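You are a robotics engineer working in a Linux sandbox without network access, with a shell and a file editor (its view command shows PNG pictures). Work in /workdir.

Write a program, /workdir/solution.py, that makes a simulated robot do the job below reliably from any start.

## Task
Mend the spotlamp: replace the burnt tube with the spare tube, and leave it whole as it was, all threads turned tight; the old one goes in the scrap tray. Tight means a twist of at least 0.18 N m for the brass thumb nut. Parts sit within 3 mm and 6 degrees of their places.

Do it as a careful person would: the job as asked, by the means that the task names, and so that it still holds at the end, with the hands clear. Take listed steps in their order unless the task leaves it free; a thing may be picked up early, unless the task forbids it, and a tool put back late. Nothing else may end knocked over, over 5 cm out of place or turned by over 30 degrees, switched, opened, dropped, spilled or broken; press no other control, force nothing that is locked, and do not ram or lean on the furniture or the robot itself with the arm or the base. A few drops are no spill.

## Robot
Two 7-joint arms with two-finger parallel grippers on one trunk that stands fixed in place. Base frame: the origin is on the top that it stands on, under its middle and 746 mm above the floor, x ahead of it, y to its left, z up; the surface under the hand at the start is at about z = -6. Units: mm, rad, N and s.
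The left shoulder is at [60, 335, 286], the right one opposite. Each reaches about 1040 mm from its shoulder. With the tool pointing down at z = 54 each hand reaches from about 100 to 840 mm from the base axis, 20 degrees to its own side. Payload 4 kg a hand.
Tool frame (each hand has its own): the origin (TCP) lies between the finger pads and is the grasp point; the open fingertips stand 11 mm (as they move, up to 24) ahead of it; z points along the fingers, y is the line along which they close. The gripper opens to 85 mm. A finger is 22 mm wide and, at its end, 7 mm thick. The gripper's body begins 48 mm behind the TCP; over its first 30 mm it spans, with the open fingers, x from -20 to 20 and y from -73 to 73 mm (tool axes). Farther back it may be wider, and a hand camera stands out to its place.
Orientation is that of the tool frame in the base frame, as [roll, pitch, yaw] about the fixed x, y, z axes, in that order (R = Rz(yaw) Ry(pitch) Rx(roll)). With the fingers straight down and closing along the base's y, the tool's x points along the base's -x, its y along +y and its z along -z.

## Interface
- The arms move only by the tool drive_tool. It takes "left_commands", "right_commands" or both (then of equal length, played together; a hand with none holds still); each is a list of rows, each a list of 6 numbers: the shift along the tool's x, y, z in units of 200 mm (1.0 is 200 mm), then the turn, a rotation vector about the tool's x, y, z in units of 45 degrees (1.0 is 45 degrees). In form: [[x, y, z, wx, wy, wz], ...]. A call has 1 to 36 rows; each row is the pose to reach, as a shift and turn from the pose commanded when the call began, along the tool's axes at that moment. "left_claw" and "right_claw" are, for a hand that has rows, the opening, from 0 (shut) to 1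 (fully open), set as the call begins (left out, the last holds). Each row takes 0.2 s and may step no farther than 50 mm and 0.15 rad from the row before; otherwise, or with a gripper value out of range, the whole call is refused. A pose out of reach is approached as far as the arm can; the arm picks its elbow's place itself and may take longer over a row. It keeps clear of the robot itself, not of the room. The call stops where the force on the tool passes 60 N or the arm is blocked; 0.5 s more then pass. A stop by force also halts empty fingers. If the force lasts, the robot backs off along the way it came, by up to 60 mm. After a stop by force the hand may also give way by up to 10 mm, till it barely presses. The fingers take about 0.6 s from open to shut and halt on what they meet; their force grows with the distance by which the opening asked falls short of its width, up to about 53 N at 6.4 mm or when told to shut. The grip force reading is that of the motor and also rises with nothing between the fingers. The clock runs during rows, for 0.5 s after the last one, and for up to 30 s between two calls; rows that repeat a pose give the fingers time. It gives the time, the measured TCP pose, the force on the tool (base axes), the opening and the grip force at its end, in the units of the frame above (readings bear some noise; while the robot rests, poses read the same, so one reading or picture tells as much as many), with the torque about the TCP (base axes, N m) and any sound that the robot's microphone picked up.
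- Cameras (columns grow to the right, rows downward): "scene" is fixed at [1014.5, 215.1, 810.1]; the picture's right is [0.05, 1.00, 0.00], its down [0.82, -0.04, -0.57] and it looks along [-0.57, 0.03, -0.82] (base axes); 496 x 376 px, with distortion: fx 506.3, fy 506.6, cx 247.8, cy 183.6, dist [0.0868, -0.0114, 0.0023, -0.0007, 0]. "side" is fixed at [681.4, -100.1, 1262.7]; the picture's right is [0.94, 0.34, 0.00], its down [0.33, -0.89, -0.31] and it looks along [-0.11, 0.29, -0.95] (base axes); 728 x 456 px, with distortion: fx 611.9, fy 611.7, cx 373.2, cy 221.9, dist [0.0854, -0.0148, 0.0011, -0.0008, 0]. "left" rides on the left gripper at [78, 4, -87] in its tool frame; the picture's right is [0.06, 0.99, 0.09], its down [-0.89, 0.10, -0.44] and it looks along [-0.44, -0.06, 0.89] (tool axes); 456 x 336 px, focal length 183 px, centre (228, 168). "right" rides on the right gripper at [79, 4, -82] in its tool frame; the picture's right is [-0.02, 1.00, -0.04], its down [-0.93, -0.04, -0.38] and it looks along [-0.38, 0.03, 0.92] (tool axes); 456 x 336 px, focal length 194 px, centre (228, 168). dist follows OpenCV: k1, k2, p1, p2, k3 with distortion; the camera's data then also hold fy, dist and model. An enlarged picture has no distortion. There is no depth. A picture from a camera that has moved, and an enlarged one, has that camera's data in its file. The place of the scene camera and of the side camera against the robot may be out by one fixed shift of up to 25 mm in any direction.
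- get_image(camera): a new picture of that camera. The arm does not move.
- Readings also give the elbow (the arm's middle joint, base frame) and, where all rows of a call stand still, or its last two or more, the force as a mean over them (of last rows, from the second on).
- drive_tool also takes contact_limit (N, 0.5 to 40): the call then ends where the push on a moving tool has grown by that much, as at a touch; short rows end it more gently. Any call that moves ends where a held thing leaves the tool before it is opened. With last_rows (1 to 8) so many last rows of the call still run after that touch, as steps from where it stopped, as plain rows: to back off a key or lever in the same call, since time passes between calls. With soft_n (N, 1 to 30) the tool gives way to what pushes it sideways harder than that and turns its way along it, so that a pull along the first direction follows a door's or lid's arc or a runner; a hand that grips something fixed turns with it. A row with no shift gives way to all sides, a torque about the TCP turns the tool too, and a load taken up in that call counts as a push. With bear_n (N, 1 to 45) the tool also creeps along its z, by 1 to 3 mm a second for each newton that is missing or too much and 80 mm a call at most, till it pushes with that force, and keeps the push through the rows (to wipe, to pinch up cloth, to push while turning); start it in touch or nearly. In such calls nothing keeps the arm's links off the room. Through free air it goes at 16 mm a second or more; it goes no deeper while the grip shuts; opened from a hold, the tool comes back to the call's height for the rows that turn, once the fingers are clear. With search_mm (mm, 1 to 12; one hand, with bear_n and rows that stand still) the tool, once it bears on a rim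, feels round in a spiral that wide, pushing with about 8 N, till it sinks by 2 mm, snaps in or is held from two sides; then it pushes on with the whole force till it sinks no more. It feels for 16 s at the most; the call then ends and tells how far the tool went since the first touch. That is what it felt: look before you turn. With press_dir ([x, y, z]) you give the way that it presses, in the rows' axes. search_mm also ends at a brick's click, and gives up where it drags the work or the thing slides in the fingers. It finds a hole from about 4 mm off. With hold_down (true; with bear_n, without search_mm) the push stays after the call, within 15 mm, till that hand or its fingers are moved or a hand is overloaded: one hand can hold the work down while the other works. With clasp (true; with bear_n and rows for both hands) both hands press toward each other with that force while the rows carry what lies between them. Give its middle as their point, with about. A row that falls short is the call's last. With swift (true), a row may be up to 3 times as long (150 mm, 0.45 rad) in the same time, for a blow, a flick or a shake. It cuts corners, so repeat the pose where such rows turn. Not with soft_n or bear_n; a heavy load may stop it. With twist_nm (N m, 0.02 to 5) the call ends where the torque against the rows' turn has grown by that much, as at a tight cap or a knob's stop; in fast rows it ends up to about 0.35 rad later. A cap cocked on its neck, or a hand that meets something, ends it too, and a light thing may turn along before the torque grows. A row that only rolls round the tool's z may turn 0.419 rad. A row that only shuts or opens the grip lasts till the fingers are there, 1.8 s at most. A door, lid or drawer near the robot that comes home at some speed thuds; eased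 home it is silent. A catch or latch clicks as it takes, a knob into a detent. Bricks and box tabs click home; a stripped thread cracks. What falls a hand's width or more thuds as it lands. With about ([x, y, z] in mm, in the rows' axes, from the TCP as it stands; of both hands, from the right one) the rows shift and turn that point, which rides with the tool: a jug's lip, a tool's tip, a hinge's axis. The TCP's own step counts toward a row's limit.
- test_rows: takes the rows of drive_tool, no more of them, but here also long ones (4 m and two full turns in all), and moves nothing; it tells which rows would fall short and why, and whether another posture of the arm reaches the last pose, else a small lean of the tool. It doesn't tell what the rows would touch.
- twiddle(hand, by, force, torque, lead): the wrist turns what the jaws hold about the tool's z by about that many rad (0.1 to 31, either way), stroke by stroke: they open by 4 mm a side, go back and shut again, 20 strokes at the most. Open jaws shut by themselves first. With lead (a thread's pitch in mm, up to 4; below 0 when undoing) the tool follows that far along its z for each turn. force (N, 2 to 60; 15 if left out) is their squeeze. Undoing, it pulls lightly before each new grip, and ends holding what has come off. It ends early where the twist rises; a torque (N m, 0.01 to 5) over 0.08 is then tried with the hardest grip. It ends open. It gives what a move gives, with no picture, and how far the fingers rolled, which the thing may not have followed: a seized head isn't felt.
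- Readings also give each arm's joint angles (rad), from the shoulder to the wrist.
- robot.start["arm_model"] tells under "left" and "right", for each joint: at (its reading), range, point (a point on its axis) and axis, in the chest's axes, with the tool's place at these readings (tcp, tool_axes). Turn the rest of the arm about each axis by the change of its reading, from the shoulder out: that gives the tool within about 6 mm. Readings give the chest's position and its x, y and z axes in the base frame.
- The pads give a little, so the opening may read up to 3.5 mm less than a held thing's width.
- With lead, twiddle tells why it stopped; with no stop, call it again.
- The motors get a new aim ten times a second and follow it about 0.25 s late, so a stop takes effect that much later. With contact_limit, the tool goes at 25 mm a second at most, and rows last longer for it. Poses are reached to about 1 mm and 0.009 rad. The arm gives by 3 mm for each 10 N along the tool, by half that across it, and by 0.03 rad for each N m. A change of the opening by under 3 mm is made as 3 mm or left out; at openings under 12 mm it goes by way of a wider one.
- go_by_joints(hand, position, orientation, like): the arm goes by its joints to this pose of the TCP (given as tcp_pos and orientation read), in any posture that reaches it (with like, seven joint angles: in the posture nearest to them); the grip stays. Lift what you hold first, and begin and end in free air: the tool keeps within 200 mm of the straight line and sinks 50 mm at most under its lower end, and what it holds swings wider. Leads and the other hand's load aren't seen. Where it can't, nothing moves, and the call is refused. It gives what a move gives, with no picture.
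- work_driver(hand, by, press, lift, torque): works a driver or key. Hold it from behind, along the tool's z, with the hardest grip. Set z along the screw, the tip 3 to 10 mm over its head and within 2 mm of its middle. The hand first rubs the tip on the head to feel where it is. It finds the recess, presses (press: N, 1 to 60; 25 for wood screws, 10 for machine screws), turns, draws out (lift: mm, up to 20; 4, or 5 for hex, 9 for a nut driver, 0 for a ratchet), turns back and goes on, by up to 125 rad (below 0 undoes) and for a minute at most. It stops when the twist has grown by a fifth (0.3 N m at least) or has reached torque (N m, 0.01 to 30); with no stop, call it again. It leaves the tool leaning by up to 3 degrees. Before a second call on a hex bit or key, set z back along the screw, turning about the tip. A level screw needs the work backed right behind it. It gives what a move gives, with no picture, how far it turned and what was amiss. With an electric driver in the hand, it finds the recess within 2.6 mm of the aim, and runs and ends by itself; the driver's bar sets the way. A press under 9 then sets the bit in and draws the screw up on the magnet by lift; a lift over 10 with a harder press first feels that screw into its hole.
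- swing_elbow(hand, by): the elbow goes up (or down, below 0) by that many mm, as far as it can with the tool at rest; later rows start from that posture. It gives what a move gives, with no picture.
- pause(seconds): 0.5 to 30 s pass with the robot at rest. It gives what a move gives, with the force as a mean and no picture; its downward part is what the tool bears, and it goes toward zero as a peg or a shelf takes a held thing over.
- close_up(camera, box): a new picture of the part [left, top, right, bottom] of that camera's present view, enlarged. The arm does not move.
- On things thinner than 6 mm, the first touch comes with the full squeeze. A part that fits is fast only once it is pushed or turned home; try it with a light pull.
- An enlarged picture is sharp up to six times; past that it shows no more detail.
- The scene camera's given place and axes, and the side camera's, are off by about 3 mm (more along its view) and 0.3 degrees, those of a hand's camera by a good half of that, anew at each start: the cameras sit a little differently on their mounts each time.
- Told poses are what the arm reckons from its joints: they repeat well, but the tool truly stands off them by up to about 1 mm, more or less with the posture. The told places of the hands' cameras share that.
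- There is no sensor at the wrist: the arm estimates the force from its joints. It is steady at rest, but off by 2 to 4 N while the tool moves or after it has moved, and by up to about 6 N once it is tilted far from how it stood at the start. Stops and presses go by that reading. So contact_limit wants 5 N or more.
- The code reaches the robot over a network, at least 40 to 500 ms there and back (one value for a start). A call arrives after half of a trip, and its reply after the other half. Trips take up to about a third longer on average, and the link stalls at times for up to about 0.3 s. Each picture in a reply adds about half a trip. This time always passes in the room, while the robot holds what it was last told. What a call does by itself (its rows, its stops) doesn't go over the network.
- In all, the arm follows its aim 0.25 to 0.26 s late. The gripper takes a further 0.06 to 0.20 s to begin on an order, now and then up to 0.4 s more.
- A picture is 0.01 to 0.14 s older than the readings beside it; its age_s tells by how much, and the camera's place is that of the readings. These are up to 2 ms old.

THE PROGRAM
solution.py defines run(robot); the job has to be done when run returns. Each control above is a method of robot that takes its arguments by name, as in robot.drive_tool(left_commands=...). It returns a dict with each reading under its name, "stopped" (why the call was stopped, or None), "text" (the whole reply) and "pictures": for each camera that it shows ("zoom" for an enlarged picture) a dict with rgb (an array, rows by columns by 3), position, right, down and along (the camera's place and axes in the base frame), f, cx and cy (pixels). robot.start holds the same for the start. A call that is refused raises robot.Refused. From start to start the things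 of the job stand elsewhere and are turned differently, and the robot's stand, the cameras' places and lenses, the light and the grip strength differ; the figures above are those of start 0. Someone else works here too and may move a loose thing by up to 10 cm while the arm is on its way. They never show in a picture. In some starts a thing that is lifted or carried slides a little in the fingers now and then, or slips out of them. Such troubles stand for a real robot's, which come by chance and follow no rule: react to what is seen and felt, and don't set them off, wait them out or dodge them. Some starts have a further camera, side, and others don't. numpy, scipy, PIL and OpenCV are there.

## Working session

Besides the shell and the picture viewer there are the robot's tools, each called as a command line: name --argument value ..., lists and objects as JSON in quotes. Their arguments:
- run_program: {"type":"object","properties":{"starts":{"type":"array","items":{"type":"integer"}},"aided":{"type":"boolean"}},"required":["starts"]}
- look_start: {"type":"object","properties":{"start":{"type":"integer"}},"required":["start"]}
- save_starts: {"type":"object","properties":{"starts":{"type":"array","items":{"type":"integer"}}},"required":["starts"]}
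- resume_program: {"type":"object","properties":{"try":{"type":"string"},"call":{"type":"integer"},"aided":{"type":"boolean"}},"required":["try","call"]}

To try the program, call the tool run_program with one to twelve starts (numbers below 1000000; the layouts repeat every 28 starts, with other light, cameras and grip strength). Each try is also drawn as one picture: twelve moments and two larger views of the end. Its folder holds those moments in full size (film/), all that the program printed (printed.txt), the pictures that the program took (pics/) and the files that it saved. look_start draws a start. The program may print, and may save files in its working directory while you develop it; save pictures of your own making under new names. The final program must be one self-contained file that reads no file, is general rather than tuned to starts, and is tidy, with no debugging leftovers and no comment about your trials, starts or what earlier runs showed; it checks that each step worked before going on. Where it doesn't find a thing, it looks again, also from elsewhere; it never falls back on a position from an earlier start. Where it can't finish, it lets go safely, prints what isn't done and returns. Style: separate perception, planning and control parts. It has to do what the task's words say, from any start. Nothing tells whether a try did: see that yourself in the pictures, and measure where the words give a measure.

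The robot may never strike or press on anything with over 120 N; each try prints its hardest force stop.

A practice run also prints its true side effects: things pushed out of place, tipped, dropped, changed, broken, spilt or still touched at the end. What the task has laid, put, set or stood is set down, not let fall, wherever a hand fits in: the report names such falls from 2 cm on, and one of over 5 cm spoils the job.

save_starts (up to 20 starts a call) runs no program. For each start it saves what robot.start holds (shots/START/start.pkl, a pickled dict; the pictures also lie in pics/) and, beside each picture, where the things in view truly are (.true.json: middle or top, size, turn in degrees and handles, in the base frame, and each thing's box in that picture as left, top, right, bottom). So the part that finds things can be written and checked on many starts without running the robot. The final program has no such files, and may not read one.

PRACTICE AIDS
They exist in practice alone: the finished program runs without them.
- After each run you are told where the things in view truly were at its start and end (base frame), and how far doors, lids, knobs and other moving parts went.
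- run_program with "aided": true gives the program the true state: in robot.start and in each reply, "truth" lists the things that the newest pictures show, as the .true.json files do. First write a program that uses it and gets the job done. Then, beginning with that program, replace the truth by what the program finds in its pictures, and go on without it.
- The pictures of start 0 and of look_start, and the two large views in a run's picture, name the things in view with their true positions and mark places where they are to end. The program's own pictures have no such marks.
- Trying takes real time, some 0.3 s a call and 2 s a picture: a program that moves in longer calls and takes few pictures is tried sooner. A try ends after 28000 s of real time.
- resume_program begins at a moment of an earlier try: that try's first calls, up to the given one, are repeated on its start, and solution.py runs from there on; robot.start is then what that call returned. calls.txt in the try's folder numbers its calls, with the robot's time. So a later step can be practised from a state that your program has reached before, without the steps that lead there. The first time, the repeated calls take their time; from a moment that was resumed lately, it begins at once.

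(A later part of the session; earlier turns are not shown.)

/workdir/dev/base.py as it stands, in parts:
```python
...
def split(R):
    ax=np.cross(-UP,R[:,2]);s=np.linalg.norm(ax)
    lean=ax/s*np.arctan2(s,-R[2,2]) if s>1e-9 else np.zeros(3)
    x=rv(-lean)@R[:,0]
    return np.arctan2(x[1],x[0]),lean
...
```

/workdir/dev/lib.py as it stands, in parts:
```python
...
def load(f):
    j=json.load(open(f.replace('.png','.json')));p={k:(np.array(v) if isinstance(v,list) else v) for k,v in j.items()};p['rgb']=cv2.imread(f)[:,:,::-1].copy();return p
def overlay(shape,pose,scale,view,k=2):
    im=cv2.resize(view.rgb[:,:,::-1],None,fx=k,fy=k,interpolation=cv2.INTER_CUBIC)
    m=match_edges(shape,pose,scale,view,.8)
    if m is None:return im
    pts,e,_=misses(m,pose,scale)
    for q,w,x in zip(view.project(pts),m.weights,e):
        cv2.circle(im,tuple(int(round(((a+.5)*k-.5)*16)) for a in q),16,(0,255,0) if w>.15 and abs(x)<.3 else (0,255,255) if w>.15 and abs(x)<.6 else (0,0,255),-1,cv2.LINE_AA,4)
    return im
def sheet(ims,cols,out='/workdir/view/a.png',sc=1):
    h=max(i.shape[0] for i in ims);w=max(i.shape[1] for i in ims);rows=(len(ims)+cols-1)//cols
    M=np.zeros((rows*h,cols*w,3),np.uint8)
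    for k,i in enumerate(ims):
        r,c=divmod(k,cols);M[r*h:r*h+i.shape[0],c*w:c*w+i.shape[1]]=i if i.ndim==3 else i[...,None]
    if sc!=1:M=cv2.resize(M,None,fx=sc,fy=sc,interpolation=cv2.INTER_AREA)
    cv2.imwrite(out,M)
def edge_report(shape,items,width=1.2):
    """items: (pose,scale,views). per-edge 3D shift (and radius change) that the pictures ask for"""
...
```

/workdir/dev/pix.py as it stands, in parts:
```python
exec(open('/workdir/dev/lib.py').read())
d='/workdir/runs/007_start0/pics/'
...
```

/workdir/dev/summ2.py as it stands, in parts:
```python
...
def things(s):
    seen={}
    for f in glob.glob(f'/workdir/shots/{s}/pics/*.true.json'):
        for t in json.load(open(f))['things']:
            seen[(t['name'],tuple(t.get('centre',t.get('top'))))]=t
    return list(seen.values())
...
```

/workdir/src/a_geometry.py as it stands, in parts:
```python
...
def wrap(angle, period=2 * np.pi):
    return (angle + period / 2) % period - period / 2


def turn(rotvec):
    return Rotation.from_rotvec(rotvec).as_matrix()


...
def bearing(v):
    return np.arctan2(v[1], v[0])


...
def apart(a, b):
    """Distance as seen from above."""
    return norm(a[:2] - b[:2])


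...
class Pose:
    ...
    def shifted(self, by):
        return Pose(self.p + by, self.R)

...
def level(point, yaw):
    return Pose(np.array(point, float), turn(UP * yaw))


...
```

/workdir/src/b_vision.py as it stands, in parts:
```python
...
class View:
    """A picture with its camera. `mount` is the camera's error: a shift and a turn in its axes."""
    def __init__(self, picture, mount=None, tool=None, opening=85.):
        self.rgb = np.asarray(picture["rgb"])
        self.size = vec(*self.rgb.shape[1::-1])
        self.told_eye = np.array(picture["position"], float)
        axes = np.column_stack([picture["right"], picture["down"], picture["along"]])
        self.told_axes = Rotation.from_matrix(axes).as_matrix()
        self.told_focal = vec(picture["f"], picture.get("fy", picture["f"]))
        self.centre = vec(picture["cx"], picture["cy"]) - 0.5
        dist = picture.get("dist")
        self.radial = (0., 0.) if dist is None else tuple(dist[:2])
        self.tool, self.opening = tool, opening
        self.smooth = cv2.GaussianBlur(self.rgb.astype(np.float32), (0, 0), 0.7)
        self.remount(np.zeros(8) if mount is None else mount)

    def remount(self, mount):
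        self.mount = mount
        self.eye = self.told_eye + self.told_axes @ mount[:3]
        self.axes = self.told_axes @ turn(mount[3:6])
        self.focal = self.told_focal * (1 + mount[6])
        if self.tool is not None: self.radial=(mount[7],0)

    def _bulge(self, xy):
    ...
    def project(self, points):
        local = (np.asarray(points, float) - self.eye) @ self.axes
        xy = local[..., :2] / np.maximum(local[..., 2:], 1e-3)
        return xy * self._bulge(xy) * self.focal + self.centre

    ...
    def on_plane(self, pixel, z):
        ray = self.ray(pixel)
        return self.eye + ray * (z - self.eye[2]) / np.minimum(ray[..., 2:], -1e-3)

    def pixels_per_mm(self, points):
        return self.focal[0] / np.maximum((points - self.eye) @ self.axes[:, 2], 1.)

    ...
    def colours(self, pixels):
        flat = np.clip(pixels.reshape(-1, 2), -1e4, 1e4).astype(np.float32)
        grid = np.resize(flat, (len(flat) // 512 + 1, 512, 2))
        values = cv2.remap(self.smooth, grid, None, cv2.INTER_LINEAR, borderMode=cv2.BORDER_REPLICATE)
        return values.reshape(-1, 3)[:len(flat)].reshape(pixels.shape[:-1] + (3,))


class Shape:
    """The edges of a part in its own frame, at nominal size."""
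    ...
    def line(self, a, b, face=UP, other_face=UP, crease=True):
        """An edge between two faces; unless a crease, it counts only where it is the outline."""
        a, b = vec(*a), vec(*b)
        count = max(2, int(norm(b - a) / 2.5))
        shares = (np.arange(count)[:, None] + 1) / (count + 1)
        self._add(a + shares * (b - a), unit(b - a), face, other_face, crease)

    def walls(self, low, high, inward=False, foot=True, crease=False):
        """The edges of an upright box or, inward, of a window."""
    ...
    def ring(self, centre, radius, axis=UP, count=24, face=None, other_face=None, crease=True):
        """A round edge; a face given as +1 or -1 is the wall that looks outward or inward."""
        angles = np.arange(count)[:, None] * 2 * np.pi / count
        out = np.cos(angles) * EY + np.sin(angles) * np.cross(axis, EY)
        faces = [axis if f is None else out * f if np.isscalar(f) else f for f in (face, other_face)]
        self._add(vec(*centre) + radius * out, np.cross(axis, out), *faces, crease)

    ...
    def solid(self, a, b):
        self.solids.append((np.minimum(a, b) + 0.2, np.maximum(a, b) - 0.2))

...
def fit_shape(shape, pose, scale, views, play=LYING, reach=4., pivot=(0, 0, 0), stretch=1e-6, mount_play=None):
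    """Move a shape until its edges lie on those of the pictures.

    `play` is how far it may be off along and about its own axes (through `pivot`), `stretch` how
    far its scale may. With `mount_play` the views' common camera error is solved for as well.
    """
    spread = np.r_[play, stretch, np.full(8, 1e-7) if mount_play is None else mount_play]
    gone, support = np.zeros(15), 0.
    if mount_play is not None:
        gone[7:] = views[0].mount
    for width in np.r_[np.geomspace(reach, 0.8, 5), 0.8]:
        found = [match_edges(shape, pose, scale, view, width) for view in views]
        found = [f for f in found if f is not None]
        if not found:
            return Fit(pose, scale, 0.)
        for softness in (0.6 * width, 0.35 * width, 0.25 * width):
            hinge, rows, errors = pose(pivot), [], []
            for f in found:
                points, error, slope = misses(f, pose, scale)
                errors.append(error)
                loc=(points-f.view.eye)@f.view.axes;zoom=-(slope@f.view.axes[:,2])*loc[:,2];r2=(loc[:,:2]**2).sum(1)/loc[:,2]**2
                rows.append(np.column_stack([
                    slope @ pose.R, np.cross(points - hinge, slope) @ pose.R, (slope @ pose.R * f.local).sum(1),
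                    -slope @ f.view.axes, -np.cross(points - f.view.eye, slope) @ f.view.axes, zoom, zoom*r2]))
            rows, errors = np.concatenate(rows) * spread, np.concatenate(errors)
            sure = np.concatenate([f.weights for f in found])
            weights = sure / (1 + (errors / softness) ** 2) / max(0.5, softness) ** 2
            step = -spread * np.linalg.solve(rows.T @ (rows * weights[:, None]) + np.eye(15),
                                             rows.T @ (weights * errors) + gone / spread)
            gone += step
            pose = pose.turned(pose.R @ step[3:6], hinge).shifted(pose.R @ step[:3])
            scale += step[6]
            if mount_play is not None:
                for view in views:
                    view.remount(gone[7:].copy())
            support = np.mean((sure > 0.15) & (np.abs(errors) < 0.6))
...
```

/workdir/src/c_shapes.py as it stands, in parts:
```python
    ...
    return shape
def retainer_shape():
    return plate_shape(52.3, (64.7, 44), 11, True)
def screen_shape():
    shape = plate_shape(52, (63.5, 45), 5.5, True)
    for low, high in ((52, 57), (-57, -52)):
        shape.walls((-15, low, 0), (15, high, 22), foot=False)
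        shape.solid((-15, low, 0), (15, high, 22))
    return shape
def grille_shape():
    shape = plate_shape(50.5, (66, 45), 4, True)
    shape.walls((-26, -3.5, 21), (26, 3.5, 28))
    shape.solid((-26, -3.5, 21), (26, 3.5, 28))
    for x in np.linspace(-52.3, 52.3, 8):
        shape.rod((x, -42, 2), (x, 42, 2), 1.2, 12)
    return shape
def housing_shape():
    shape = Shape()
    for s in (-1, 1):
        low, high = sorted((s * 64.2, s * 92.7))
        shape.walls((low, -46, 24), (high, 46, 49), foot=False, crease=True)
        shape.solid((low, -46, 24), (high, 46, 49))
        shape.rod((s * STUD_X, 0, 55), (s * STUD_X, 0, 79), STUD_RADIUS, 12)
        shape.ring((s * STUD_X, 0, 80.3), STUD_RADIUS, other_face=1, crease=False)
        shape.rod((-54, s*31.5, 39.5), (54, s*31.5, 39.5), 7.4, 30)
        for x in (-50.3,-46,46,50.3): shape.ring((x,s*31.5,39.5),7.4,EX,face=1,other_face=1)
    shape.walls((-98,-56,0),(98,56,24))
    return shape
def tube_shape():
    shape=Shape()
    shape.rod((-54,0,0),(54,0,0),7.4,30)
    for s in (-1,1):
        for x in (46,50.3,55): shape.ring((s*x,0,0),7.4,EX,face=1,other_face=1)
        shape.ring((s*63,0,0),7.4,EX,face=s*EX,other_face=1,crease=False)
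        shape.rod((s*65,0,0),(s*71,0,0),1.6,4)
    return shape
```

View /workdir/view/a.png

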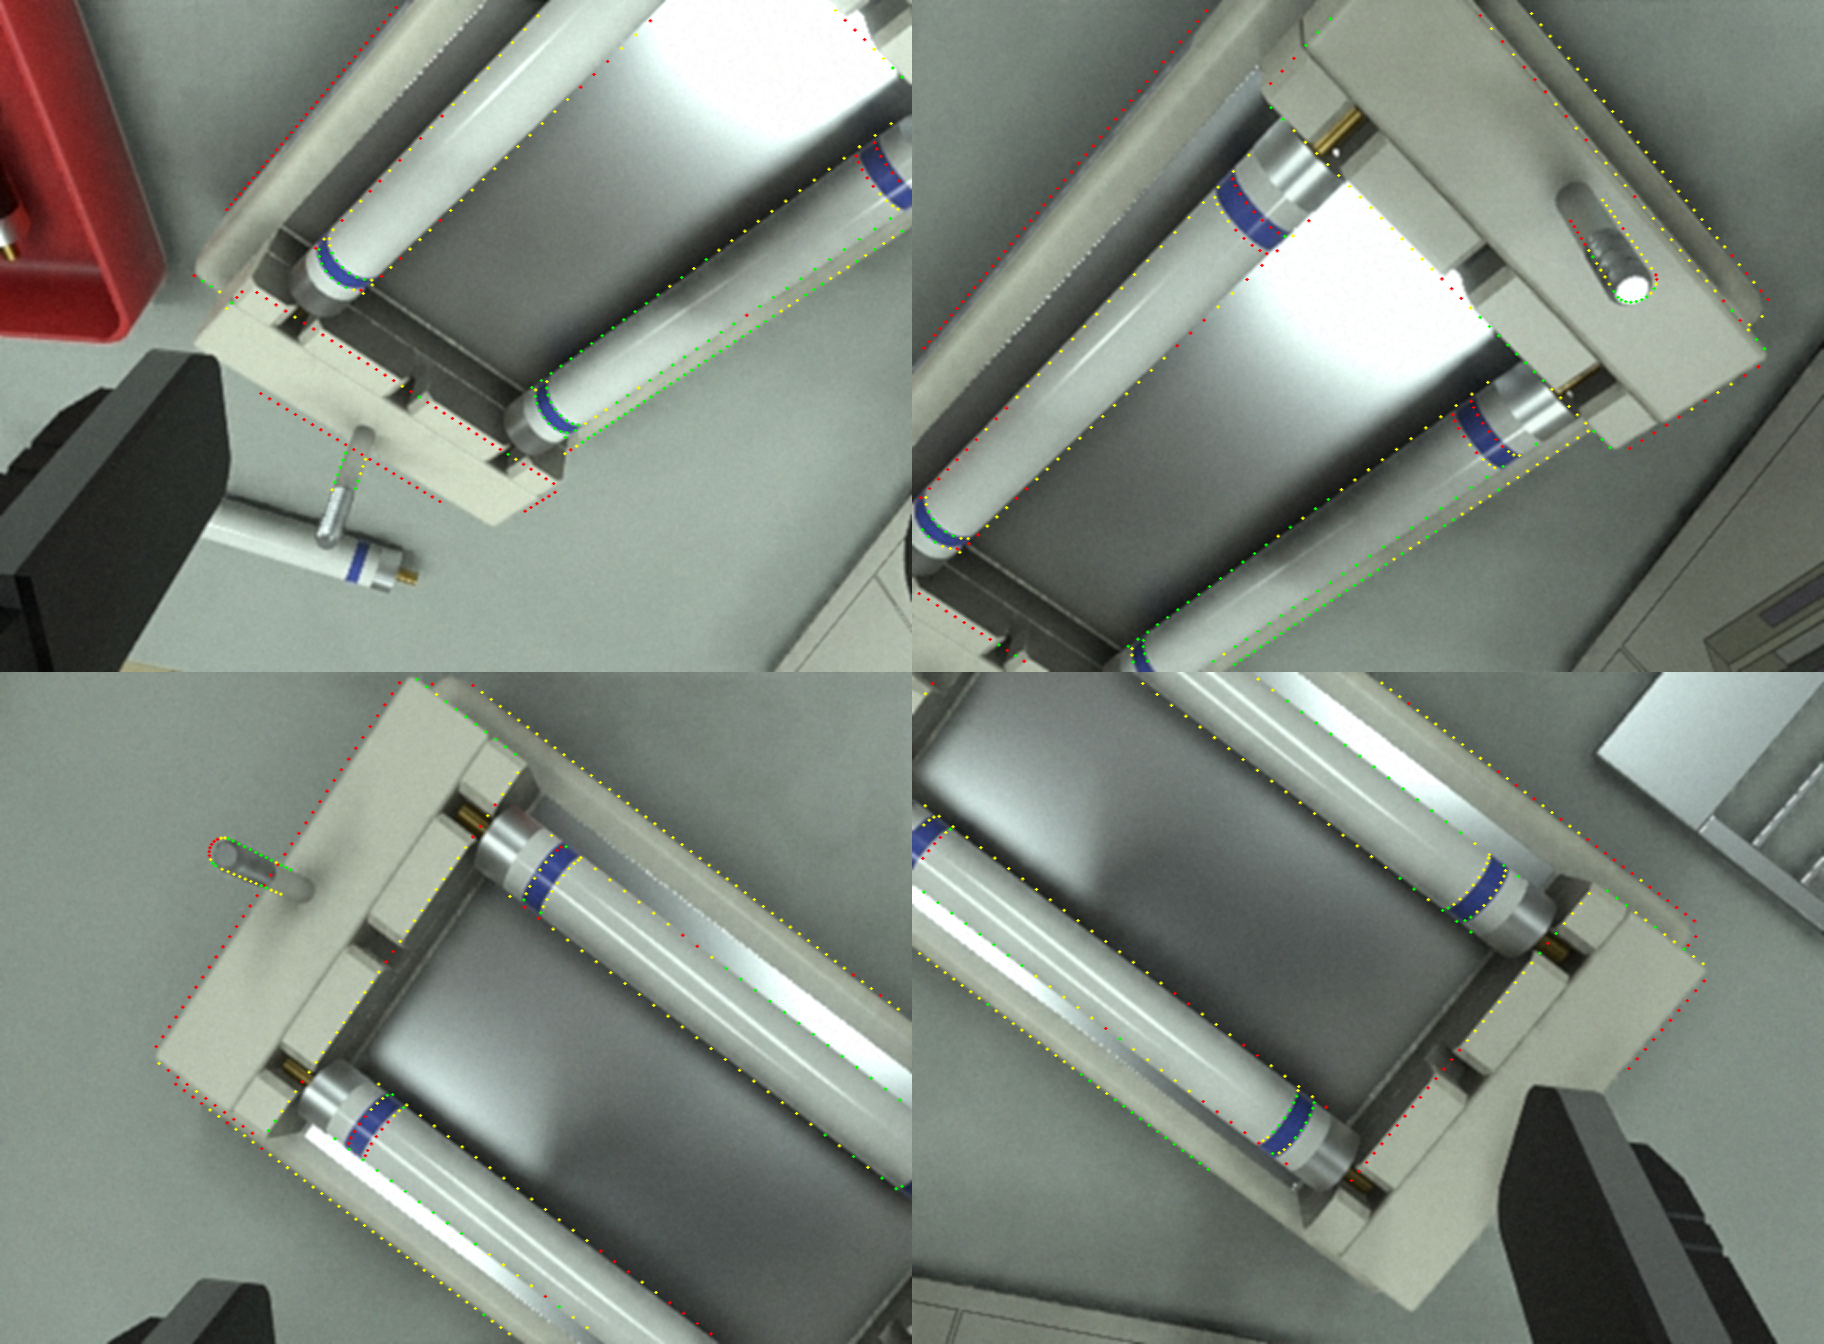

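```bash
cd /workdir && python3 - <<'E'
s=open('/workdir/src/b_vision.py').read()
s=s.replace('self.told_focal = vec(picture["f"]','self.focal = vec(picture["f"]')
s=s.replace('self.remount(np.zeros(8) if','self.remount(np.zeros(6) if')
s=s.replace("turn(mount[3:6])\n        self.focal = self.told_focal * (1 + mount[6])\n        if self.tool is not None: self.radial=(mount[7],0)\n","turn(mount[3:])\n")
s=s.replace('np.full(8, 1e-7)','np.full(6, 1e-7)').replace('np.zeros(15)','np.zeros(13)').replace('np.eye(15)','np.eye(13)')
s=s.replace("slope) @ f.view.axes, zoom, zoom*r2]))","slope) @ f.view.axes]))")
s='\n'.join(l for l in s.split('\n') if 'loc=(points' not in l)
open('/workdir/src/b_vision.py','w').write(s)
s=open('/workdir/src/c_shapes.py').read()
s=s.replace('31.5','32').replace('(-50.3,-46,46,50.3)','(-51,-46.7,46.7,51)').replace('(46,50.3,55)','(46.7,51,56)').replace('46, 49)','46, 47.5)').replace('(98,56,24)','(98,56,23)').replace('7.4,EX','7.2,EX')
open('/workdir/src/c_shapes.py','w').write(s)
E
cat > dev/geo.py <<'E'
exec(open('/workdir/dev/lib.py').read())
G=pickle.load(open('/workdir/runs/007_start0/geo.pkl','rb'))
y=np.radians(12.8)
for name,shape,pose in [('retainer',retainer_shape(),level([230,-110,-5.7],y)),('screen',screen_shape(),level([301,20,-5.7],y)),('grille',grille_shape(),level([331,160,-5.7],y)),('housing',housing_shape(),level([456.4,319,-5.7],y)),('spare',tube_shape(),level([665,380,1.7],np.radians(-56)))]:
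    V=[View(p,vec(-1.07,1.24,6,.0007,.0007,.002),Pose(t,R)) for n,p,t,R in G if n==name];t0=time.time()
    f=fit_shape(shape,pose,1,V,play=(15,15,5,1e-4,1e-4,.2),mount_play=(2,2,8,.004,.004,.004) if 'cal' in sys.argv else None)
    print(name,f.pose.p,np.degrees(f.pose.yaw).round(2),f.support.round(2),V[0].mount[:3],np.degrees(V[0].mount[3:]))
    if name in sys.argv: edge_report(shape,[(f.pose,f.scale,V)]);sheet([overlay(shape,f.pose,f.scale,v) for v in V[:4]],2)
E
python3 dev/geo.py cal; python3 dev/geo.py housing spare grille | cut -c1-75 | tr -s ' '
```

```text
retainer [ 229.68 -109.88   -6.33] 12.24 0.95 [-0.96  0.81  6.56] [-0.    0.09  0.25]
screen [300.65  19.49  -6.09] 12.76 0.95 [-0.94  0.98  6.75] [0.01 0.04 0.1 ]
grille [330.26 160.08  -5.67] 12.44 0.8 [-0.77  1.15  5.81] [ 0.02  0.01 -0.08]
housing [456.04 318.99  -5.39] 13.17 0.87 [-0.8   2.97  7.05] [ 0.49  0.05 -0.46]
spare [665.21 379.92   1.48] -56.01 0.93 [-0.81  1.34  7.16] [ 0.06  0.03 -0.03]
retainer [ 229.83 -109.82 -5.7 ] 12.35 0.93 [-1.07 1.24 6. ] [0.04 0.0
screen [300.7 19.55 -5.54] 12.76 0.95 [-1.07 1.24 6. ] [0.04 0.04 0.1
grille [330.3 160.09 -5.64] 12.3 0.8 [-1.07 1.24 6. ] [0.04 0.04 0.11]
 0 [ 0. -50.5 4. ] - d [0. 0.21 0.3 ] mad 0.14 w 0.88 n 434
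 2 [96.3 0. 4. ] - d [ 0.09 -0. -0.07] mad 0.05 w 0.81 n 153
 3 [96.3 0. 0. ] - d [-0.49 -0. 0.07] mad 0.03 w 1.00 n 40
 4 [-0. 50.5 4. ] - d [ 0. -0.17 0.38] mad 0.08 w 0.93 n 416
 5 [-0. 50.5 0. ] - d [ 0. -0.17 0.05] mad 0.38 w 0.21 n 110
 6 [-96.3 -0. 4. ] - d [-0.1 -0. 0.41] mad 0.10 w 0.74 n 129
 7 [-96.3 -0. 0. ] - d [0.5 0. 0.06] mad 0.02 w 1.00 n 27
 8 [ -0. -45. 4.] - d [ 0. -0. 0.12] mad 0.12 w 0.98 n 344
 9 [ -0. -45. 0.] - d [-0. -0.76 -0.87] mad 0.14 w 0.87 n 348
 10 [66. -0. 4.] - d [-0.22 -0. -0.44] mad 0.12 w 0.95 n 144
 11 [66. -0. 0.] - d [ 1.04 -0. -1.71] mad 0.11 w 0.90 n 108
 12 [ 0. 45. 4.] - d [-0. 0.05 0.1 ] mad 0.14 w 1.00 n 338
 13 [ 0. 45. 0.] - d [-0. 0.36 -0.18] mad 0.42 w 0.41 n 256
 14 [-66. 0. 4.] - d [ 0.31 -0. -0.12] mad 0.08 w 1.00 n 144
 15 [-66. 0. 0.] - d [-1.28 0. -1.56] mad 0.14 w 0.88 n 108
 16 [-86.9 -0. 4. ] o d [-0.02 0.09 0.32 0.02] mad 0.15 w 1.00 n 96
 17 [86.9 -0. 4. ] o d [-0.01 0.04 0.25 0.07] mad 0.10 w 1.00 n 96
 18 [-0. -3.5 28. ] - d [ 0. 0.49 -0.35] mad 0.05 w 1.00 n 40
 19 [-0. -3.5 21. ] - d [ 0. 0.32 -0.4 ] mad 0.10 w 1.00 n 112
 20 [26. -0. 28.] - d [-0.13 0. -1.06] mad 0.11 w 1.00 n 10
 21 [26. -0. 21.] - d [ 0.39 0. -0.26] mad 0.05 w 0.62 n 4
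 22 [ 0. 3.5 28. ] - d [-0. 0.07 -0.99] mad 0.19 w 1.00 n 107
 23 [ 0. 3.5 21. ] - d [ 0. 0.38 -0.24] mad 0.04 w 0.98 n 40
 24 [-26. 0. 28.] - d [ 0.34 0. -0.12] mad 0.07 w 0.98 n 10
 25 [-26. 0. 21.] - d [-0.33 0. -0.22] mad 0.04 w 0.97 n 4
 26 [-52.3 0. 2. ] o d [ 0.09 -0. 0.6 -0.27] mad 0.37 w 0.96 n 10
 27 [-37.4 0. 2. ] o d [-0. 0. 1.11 -0.45] mad 0.15 w 1.00 n 15
 28 [-22.4 0. 2. ] o d [-0.16 -0. 0.12 -0.21] mad 0.24 w 0.94 n 17
 29 [-7.5 0. 2. ] o d [-0.13 -0. -0.01 -0.12] mad 0.16 w 0.97 n 172
 30 [7.5 0. 2. ] o d [-0.05 -0. -0.03 -0.11] mad 0.17 w 0.92 n 172
 31 [22.4 0. 2. ] o d [-0.04 0. 0.4 -0.29] mad 0.36 w 0.92 n 175
 32 [37.4 0. 2. ] o d [ 0.12 -0. 0.26 -0.27] mad 0.31 w 0.98 n 175
 33 [52.3 0. 2. ] o d [ 0.06 -0. 0.77 -0.4 ] mad 0.23 w 0.96 n 98
housing [455.94 319.2 -4.94] 12.64 0.76 [-1.07 1.24 6. ] [0.04 0.04 0.
 0 [-78.5 -46. 47.5] - d [ 0. -0.64 -0.01] mad 0.11 w 0.85 n 40
 1 [-64.2 0. 47.5] - d [-0.36 -0. -0.12] mad 0.17 w 0.93 n 160
 2 [-78.5 46. 47.5] - d [ 0. 0.05 -0.29] mad 0.20 w 0.93 n 33
 3 [-92.7 -0. 47.5] - d [-0.23 -0. 0.19] mad 0.20 w 0.85 n 114
 4 [-86.9 -0. 80.3] o d [-0.08 -0.38 -0.64 -0.04] mad 0.21 w 0.80 n 25
 5 [-51. -32. 39.5] o d [-0.14 -0.39 -0.39 -0.14] mad 0.09 w 1.00 n 37
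 6 [-46.7 -32. 39.5] o d [-0.11 -0.5 -0.42 0.06] mad 0.14 w 1.00 n 44
 7 [ 46.7 -32. 39.5] o d [ 0.27 -0.72 -0.47 -0.09] mad 0.12 w 1.00 n 65
 8 [ 51. -32. 39.5] o d [ 0.31 -0.69 -0.55 -0.19] mad 0.07 w 1.00 n 63
 9 [ 78.5 -46. 47.5] - d [ 0. -0.58 -0.03] mad 0.15 w 0.99 n 39
 10 [92.7 0. 47.5] - d [ 0.04 -0. 0.15] mad 0.30 w 0.92 n 121
 11 [78.5 46. 47.5] - d [-0. 0.12 -0.48] mad 0.16 w 0.90 n 41
 12 [64.2 -0. 47.5] - d [ 0.5 -0. -0.35] mad 0.20 w 0.92 n 176
 13 [86.9 -0. 80.3] o d [ 0.46 0.13 -0.92 0.09] mad 0.08 w 0.98 n 24
 14 [-51. 32. 39.5] o d [-0.11 0.02 -0.5 -0.02] mad 0.09 w 1.00 n 55
 15 [-46.7 32. 39.5] o d [-0.06 -0.02 -0.55 0.19] mad 0.10 w 0.99 n 59
 16 [46.7 32. 39.5] o d [ 0.38 -0.21 -0.44 -0.11] mad 0.11 w 1.00 n 47
 17 [51. 32. 39.5] o d [ 0.39 -0.14 -0.64 -0.14] mad 0.13 w 1.00 n 43
 18 [ 0. -56. 23.] - d [ 0. -0. 1.59] mad 0.07 w 0.95 n 281
 19 [ 0. -56. 0.] - d [-0. -0.06 -0. ] mad 0.07 w 0.99 n 77
 20 [98. 0. 23.] - d [-0.66 0. 1.59] mad 0.33 w 0.54 n 11
 21 [98. 0. 0.] - d [ 0.17 -0. -0.01] mad 0.03 w 1.00 n 26
 22 [-0. 56. 23.] - d [-0. 0.04 0.55] mad 0.07 w 0.96 n 270
 23 [-0. 56. 0.] - d [-0. -0.25 0.04] mad 0.56 w 0.05 n 62
 24 [-98. 0. 23.] - d [-0.24 -0. -0.05] mad 0.04 w 0.86 n 38
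 26 [-86.9 0. 67. ] o d [0.12 0.01 0. 0.16] mad 0.11 w 0.92 n 64
 27 [ 0. -32. 39.5] o d [ 0. -0.5 -0.91 0.02] mad 0.12 w 0.95 n 42
 28 [86.9 0. 67. ] o d [ 0.22 -0.01 0. 0.19] mad 0.08 w 0.96 n 67
 29 [ 0. 32. 39.5] o d [ 0. 0.04 -1.02 0.03] mad 0.13 w 0.96 n 422
spare [665.21 379.96 1.59] -56.18 0.89 [-1.07 1.24 6. ] [0.04 0.04 0.1
 0 [-46.7 -0. -0. ] o d [-0.27 0.01 0.13 -0.1 ] mad 0.06 w 1.00 n 56
 1 [-51. -0. -0.] o d [-0.33 -0.02 0.07 -0.11] mad 0.05 w 1.00 n 51
 2 [-56. -0. -0.] o d [-0.15 -0.1 0.38 -0.21] mad 0.07 w 0.78 n 40
 3 [-63. -0. -0.] o d [-0.83 -0.05 0.39 -0.24] mad 0.12 w 0.55 n 48
 4 [46.7 -0. -0. ] o d [ 0.34 -0.22 0.06 -0.09] mad 0.08 w 1.00 n 50
 5 [51. -0. -0.] o d [ 0.43 -0.18 -0.02 -0.15] mad 0.05 w 1.00 n 46
 6 [56. -0. -0.] o d [ 0.33 -0.2 -0.04 -0.08] mad 0.09 w 0.82 n 46
 7 [63. -0. -0.] o d [ 0.89 -0.16 0.29 -0.22] mad 0.12 w 0.78 n 47
 8 [0. 0. 0.] o d [ 0. 0.01 -0.09 0. ] mad 0.09 w 1.00 n 416
 9 [-68. 0. 0.] o d [ 0. 0.35 -0.18 -0.1 ] mad 0.13 w 0.95 n 32
 10 [68. 0. 0.] o d [-0. -0.32 -0.64 0.13] mad 0.21 w 0.94 n 32
```

```bash
cd /workdir
cat > src/c_shapes.py <<'E'
# ======================================================================================
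# Perception: the lamp's parts. x runs from stud to stud; one scale factor sizes them all.
# ======================================================================================

STUD_X, STUD_TOP, STUD_RADIUS, HOLE_RADIUS = 86.9, 81., 2.6, 3.5
PLATE_X, BASE_X, BASE_Y, BLOCK_TOP = 96.3, 98., 56., 48.5
SEAT_Y, SEAT_Z = (-32.2, 0., 32.2), 39.5
TUBE_RADIUS, TUBE_HALF, BAND_X = 7.4, 72., 49.2
NUT_RADIUS, NUT_HEIGHT, NUT_SEAT, PITCH = 11.5, 14.9, 69.7, 1.
TRAY_X, TRAY_Y, TRAY_TOP, TRAY_FLOOR = 89., 42., 28., 3.5


def plate_shape(half_width, window, foot, top):
    shape = Shape()
    shape.walls((-PLATE_X, -half_width, foot), (PLATE_X, half_width, top), crease=True)
    shape.walls((-window[0], -window[1], foot), (*window, top), inward=True, crease=True, foot=top - foot > 8)
    for s in (-1, 1):
        shape.ring((s * STUD_X, 0, top), HOLE_RADIUS)
        shape.solid((s * window[0], -half_width, foot), (s * PLATE_X, half_width, top))
        shape.solid((-PLATE_X, s * window[1], foot), (PLATE_X, s * half_width, top))
    return shape


def screen_shape():
    shape = plate_shape(52, (63.5, 45), 0, 5.5)
    for low, high in ((52, 56.7), (-56.7, -52)):
        shape.walls((-14.5, low, 0), (14.5, high, 22), foot=False)
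        shape.solid((-14.5, low, 0), (14.5, high, 22))
    return shape


def grille_shape(foot=0.):
    shape = plate_shape(50.4, (65.8, 45), foot, foot + 4.2)
    shape.walls((-26, -3.4, foot + 20.7), (26, 3.4, foot + 27.6))
    shape.solid((-26, -3.4, foot + 20.7), (26, 3.4, foot + 27.6))
    for x in np.linspace(-52.3, 52.3, 8):
        shape.rod((x, -42, foot + 2.4), (x, 42, foot + 2.4), 1., 10)
    return shape


def add_studs(shape, foot):
    for x in (-STUD_X, STUD_X):
        shape.rod((x, 0, foot + 2), (x, 0, STUD_TOP - 2), STUD_RADIUS, 12)
        shape.ring((x, 0, STUD_TOP - 0.8), STUD_RADIUS, other_face=1, crease=False)
    return shape


def add_tube(shape, y, z, rings):
    shape.rod((-54, y, z), (54, y, z), TUBE_RADIUS, 30)
    for s, x in product((-1, 1), rings):
        shape.ring((s * x, y, z), TUBE_RADIUS - 0.2, EX, face=1, other_face=1)
    return shape


def tube_shape(rings):
    shape = add_tube(Shape(), 0, 0, rings)
    for s in (-1, 1):
        shape.ring((s * 63.8, 0, 0), TUBE_RADIUS - 0.3, EX, face=s * EX, other_face=1, crease=False)
        shape.rod((s * 66, 0, 0), (s * 71, 0, 0), 1.6, 3)
    return shape


def housing_shape():
    shape = Shape()
    for low, high in ((64.6, 92.8), (-92.8, -64.6)):
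        shape.walls((low, -46.3, 24), (high, 46.3, BLOCK_TOP), foot=False, crease=True)
        shape.solid((low, -46.3, 24), (high, 46.3, BLOCK_TOP))
    shape.walls((-BASE_X, -BASE_Y, 0.8), (BASE_X, BASE_Y, 24.5))
    return add_studs(shape, BLOCK_TOP + 5)


def nut_shape():
    shape = Shape()
    shape.ring((0, 0, NUT_HEIGHT), 2.7, count=32)
    shape.ring((0, 0, NUT_HEIGHT - 0.4), NUT_RADIUS, count=60, other_face=1, crease=False)
    shape.ring((0, 0, 0.4), NUT_RADIUS, count=40, face=-UP, other_face=1, crease=False)
    return shape


def tray_shape():
    shape = Shape()
    for s in (-1, 1):
        for z, face in ((TRAY_TOP - 0.5, UP), (1., -UP)):
            shape.line((8 - TRAY_X, s * TRAY_Y, z), (TRAY_X - 8, s * TRAY_Y, z), face, s * EY, False)
            shape.line((s * TRAY_X, 8 - TRAY_Y, z), (s * TRAY_X, TRAY_Y - 8, z), face, s * EX, False)
    return shape


def colour_masks(rgb):
    """Which pixels, in an array of any shape, have each of the colours that matter here."""
    hsv = cv2.cvtColor(np.asarray(rgb, np.float32).reshape(-1, 1, 3), cv2.COLOR_RGB2HSV)
    hue, saturation, value = np.moveaxis(hsv.reshape(np.shape(rgb)), -1, 0)
    lit = value > 25
    return {"gold": (hue > 35) & (hue < 66) & (saturation > 0.45) & (value > 45),
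            "red": ((hue > 340) | (hue < 19)) & (saturation > 0.56) & lit,
            "purple": (hue > 235) & (hue < 305) & (saturation > 0.25) & lit,
            "blue": (hue > 208) & (hue < 256) & (saturation > 0.3) & lit,
            "grey": saturation < 0.25}


E
cat > src/d_find.py <<'E'
# ======================================================================================
# Perception: finding things
# ======================================================================================

def blobs(view, colour, z, sizes):
    """Patches of a colour whose width, were they at height z, lies within `sizes`: their pixels."""
    mask = colour_masks(view.rgb)[colour].astype(np.uint8)
    mask = cv2.morphologyEx(mask, cv2.MORPH_CLOSE, np.ones((3, 3), np.uint8))
    count, labels, stats, centres = cv2.connectedComponentsWithStats(mask)
    found = []
    for k in range(1, count):
        point = view.on_plane(centres[k], z)
        width = np.sqrt(stats[k, cv2.CC_STAT_AREA]) / view.pixels_per_mm(point)
        if sizes[0] < width < sizes[1] and norm(point) < 1200:
            found.append(np.argwhere(labels == k)[:, ::-1].astype(float))
    return found


def paired_blobs(view, colour, z, sizes, spans):
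    """Level poses midway between two patches of a colour that lie a given span apart."""
    points = [view.on_plane(pixels.mean(0), z) for pixels in blobs(view, colour, z, sizes)]
    return [level((a + b) / 2, bearing(b - a)) for a, b in combinations(points, 2)
            if spans[0] < norm(a - b) < spans[1]]


def guess_lamps(views):
    """Rough poses of the shut lamp, best first: two brass nuts with purple between, seen by many."""
    grid = np.array(list(product(np.linspace(-100, 100, 60), np.linspace(-62, 62, 40), [-12.])))
    guesses = []
    for view in views:
        for pose in paired_blobs(view, "gold", 76., (11, 45), (150, 215)):
            purple = colour_masks(view.colours(view.project(pose(grid))))["purple"].mean()
            guesses.append((pose, 1 + min(10 * purple, 1.), view))

    def votes(pose):
        return sum(max([score * np.exp(-(apart(pose.p, other.p) / 45) ** 2
                                       - (wrap(pose.yaw - other.yaw, np.pi) / 0.2) ** 2)
                        for other, score, seen_by in guesses if seen_by is view], default=0.) for view in views)

    ranked = []
    for pose in sorted((guess[0] for guess in guesses), key=votes, reverse=True):
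        if all(apart(pose.p, other.p) > 60 for other in ranked):
            ranked.append(pose.shifted(-80 * UP))
    return ranked


E
cat > dev/t1.py <<'E'
exec(open('/workdir/dev/lib.py').read())
sys.path.insert(0,'dev');from summ2 import things
for s in range(40):
    d=pickle.load(open(f'shots/{s}/start.pkl','rb'));h=[t for t in things(s) if t['name']=='lamp housing'][0]
    out=[]
    for cams in (['scene','left','right'],['scene'],['left','right']):
        g=guess_lamps([View(d['pictures'][c]) for c in cams]);out.append([int(apart(x.p,np.array(h['centre']))) for x in g[:3]])
    print(s,out,np.array(d['left_tcp_pos']).astype(int),np.array(d['right_tcp_pos']).astype(int),round(d['left_joint angles'][6],1),round(d['right_joint angles'][6],1),round(d['left_orientation'][2],1),round(d['right_orientation'][2],1)) if s<28 else print(s,out)
E
python3 dev/t1.py
```

```text
0 [[4, 121], [21, 121], [4]] [469 496 352] [368  71 283] -2.6 2.2 3.1 -3.1
1 [[21], [21], [6]] [401 438 308] [373  43 297] -2.8 2.3 3.1 -3.1
2 [[2, 166], [2, 173], [7, 166]] [408 431 344] [374  36 342] -2.7 2.3 -3.1 -3.1
3 [[4, 890], [4, 890], [1]] [506 506 306] [376  14 364] -2.5 2.3 -3.1 -3.1
4 [[15], [15], []] [438 448 306] [375 -12 266] -2.6 2.4 -3.1 -3.1
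5 [[2, 166], [10, 166], [2]] [443 314 280] [373 -40 278] 2.6 2.4 -3.1 -3.1
6 [[4], [5], [4]] [408 211 310] [366 -84 334] 2.7 2.4 -3.1 -3.1
7 [[5, 771], [10, 771], [5]] [389 244 357] [ 498 -335  244] 2.2 -2.7 3.1 -3.1
8 [[2, 744, 175], [19, 744, 175], [2]] [430 162 354] [ 413 -202  346] 2.5 2.5 -3.1 3.1
9 [[23], [23], []] [459 -14 361] [ 457 -428  315] 2.3 -2.5 -3.1 -3.1
10 [[3, 171], [9, 181], [3, 171]] [422 183 313] [ 496 -221  291] 2.6 2.4 -3.1 3.1
11 [[7], [16], [7]] [460 450 253] [456 -54 249] -2.6 2.4 -3.1 -3.1
12 [[4], [24], [4]] [459   2 275] [ 441 -317  259] 2.5 2.4 3.1 -3.1
13 [[5], [10], [5]] [408 475 351] [376  17 300] -2.6 2.3 -3.1 3.1
14 [[9], [], [9]] [398 484 357] [376   2 340] -2.6 2.3 -3.1 -3.1
15 [[4], [12], [4]] [479 256 322] [ 441 -131  258] 2.4 2.4 3.1 3.1
16 [[3], [14], [4]] [407 632 277] [373  44 267] -2.4 2.3 3.1 3.1
17 [[1, 792], [18, 792], [2]] [543 -21 284] [ 488 -476  292] 2.5 -2.5 -3.1 -3.1
18 [[24, 713], [24, 713], []] [401 458 326] [376   9 276] -2.6 2.3 3.1 3.1
19 [[5], [8], [5]] [488 237 259] [ 498 -335  260] 2.4 2.8 3.1 -3.1
20 [[2, 828], [16, 828], [2]] [459   0 360] [ 500 -482  319] 2.4 -2.4 -3.1 -3.1
21 [[16], [16], []] [465 599 273] [372  52 301] -2.3 2.3 -3.1 -3.1
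22 [[3], [13], [3]] [413 353 306] [374 -38 280] 2.6 2.4 -3.1 3.1
23 [[14], [14], [3]] [438 546 270] [374  39 273] -2.4 2.3 -3.1 3.1
24 [[5], [18], [5]] [403 364 285] [373 -46 342] 2.4 2.4 3.1 -3.1
25 [[816, 16], [816, 16], [10]] [413 632 282] [375  18 316] -2.4 2.3 3.1 3.1
26 [[4, 773], [14, 773], [4]] [403 440 328] [376  21 321] -2.7 2.3 -3.1 3.1
27 [[4, 742], [27, 742], [4]] [430 456 264] [454 -74 345] -2.6 2.5 3.1 3.1
28 [[5, 754, 632], [19, 754, 632], [5]]
29 [[1, 91, 74], [29, 74, 91], [1, 88, 88]]
30 [[9, 181], [9, 181], []]
31 [[34], [34], [3]]
32 [[24], [24], []]
33 [[6], [12], [5]]
34 [[2], [17], [2]]
35 [[4], [22], [4]]
36 [[2, 194, 829], [17, 829, 724], [2, 188]]
37 [[0], [16], [2]]
38 [[7, 167], [7, 167], []]
39 [[8], [25], [8]]
```

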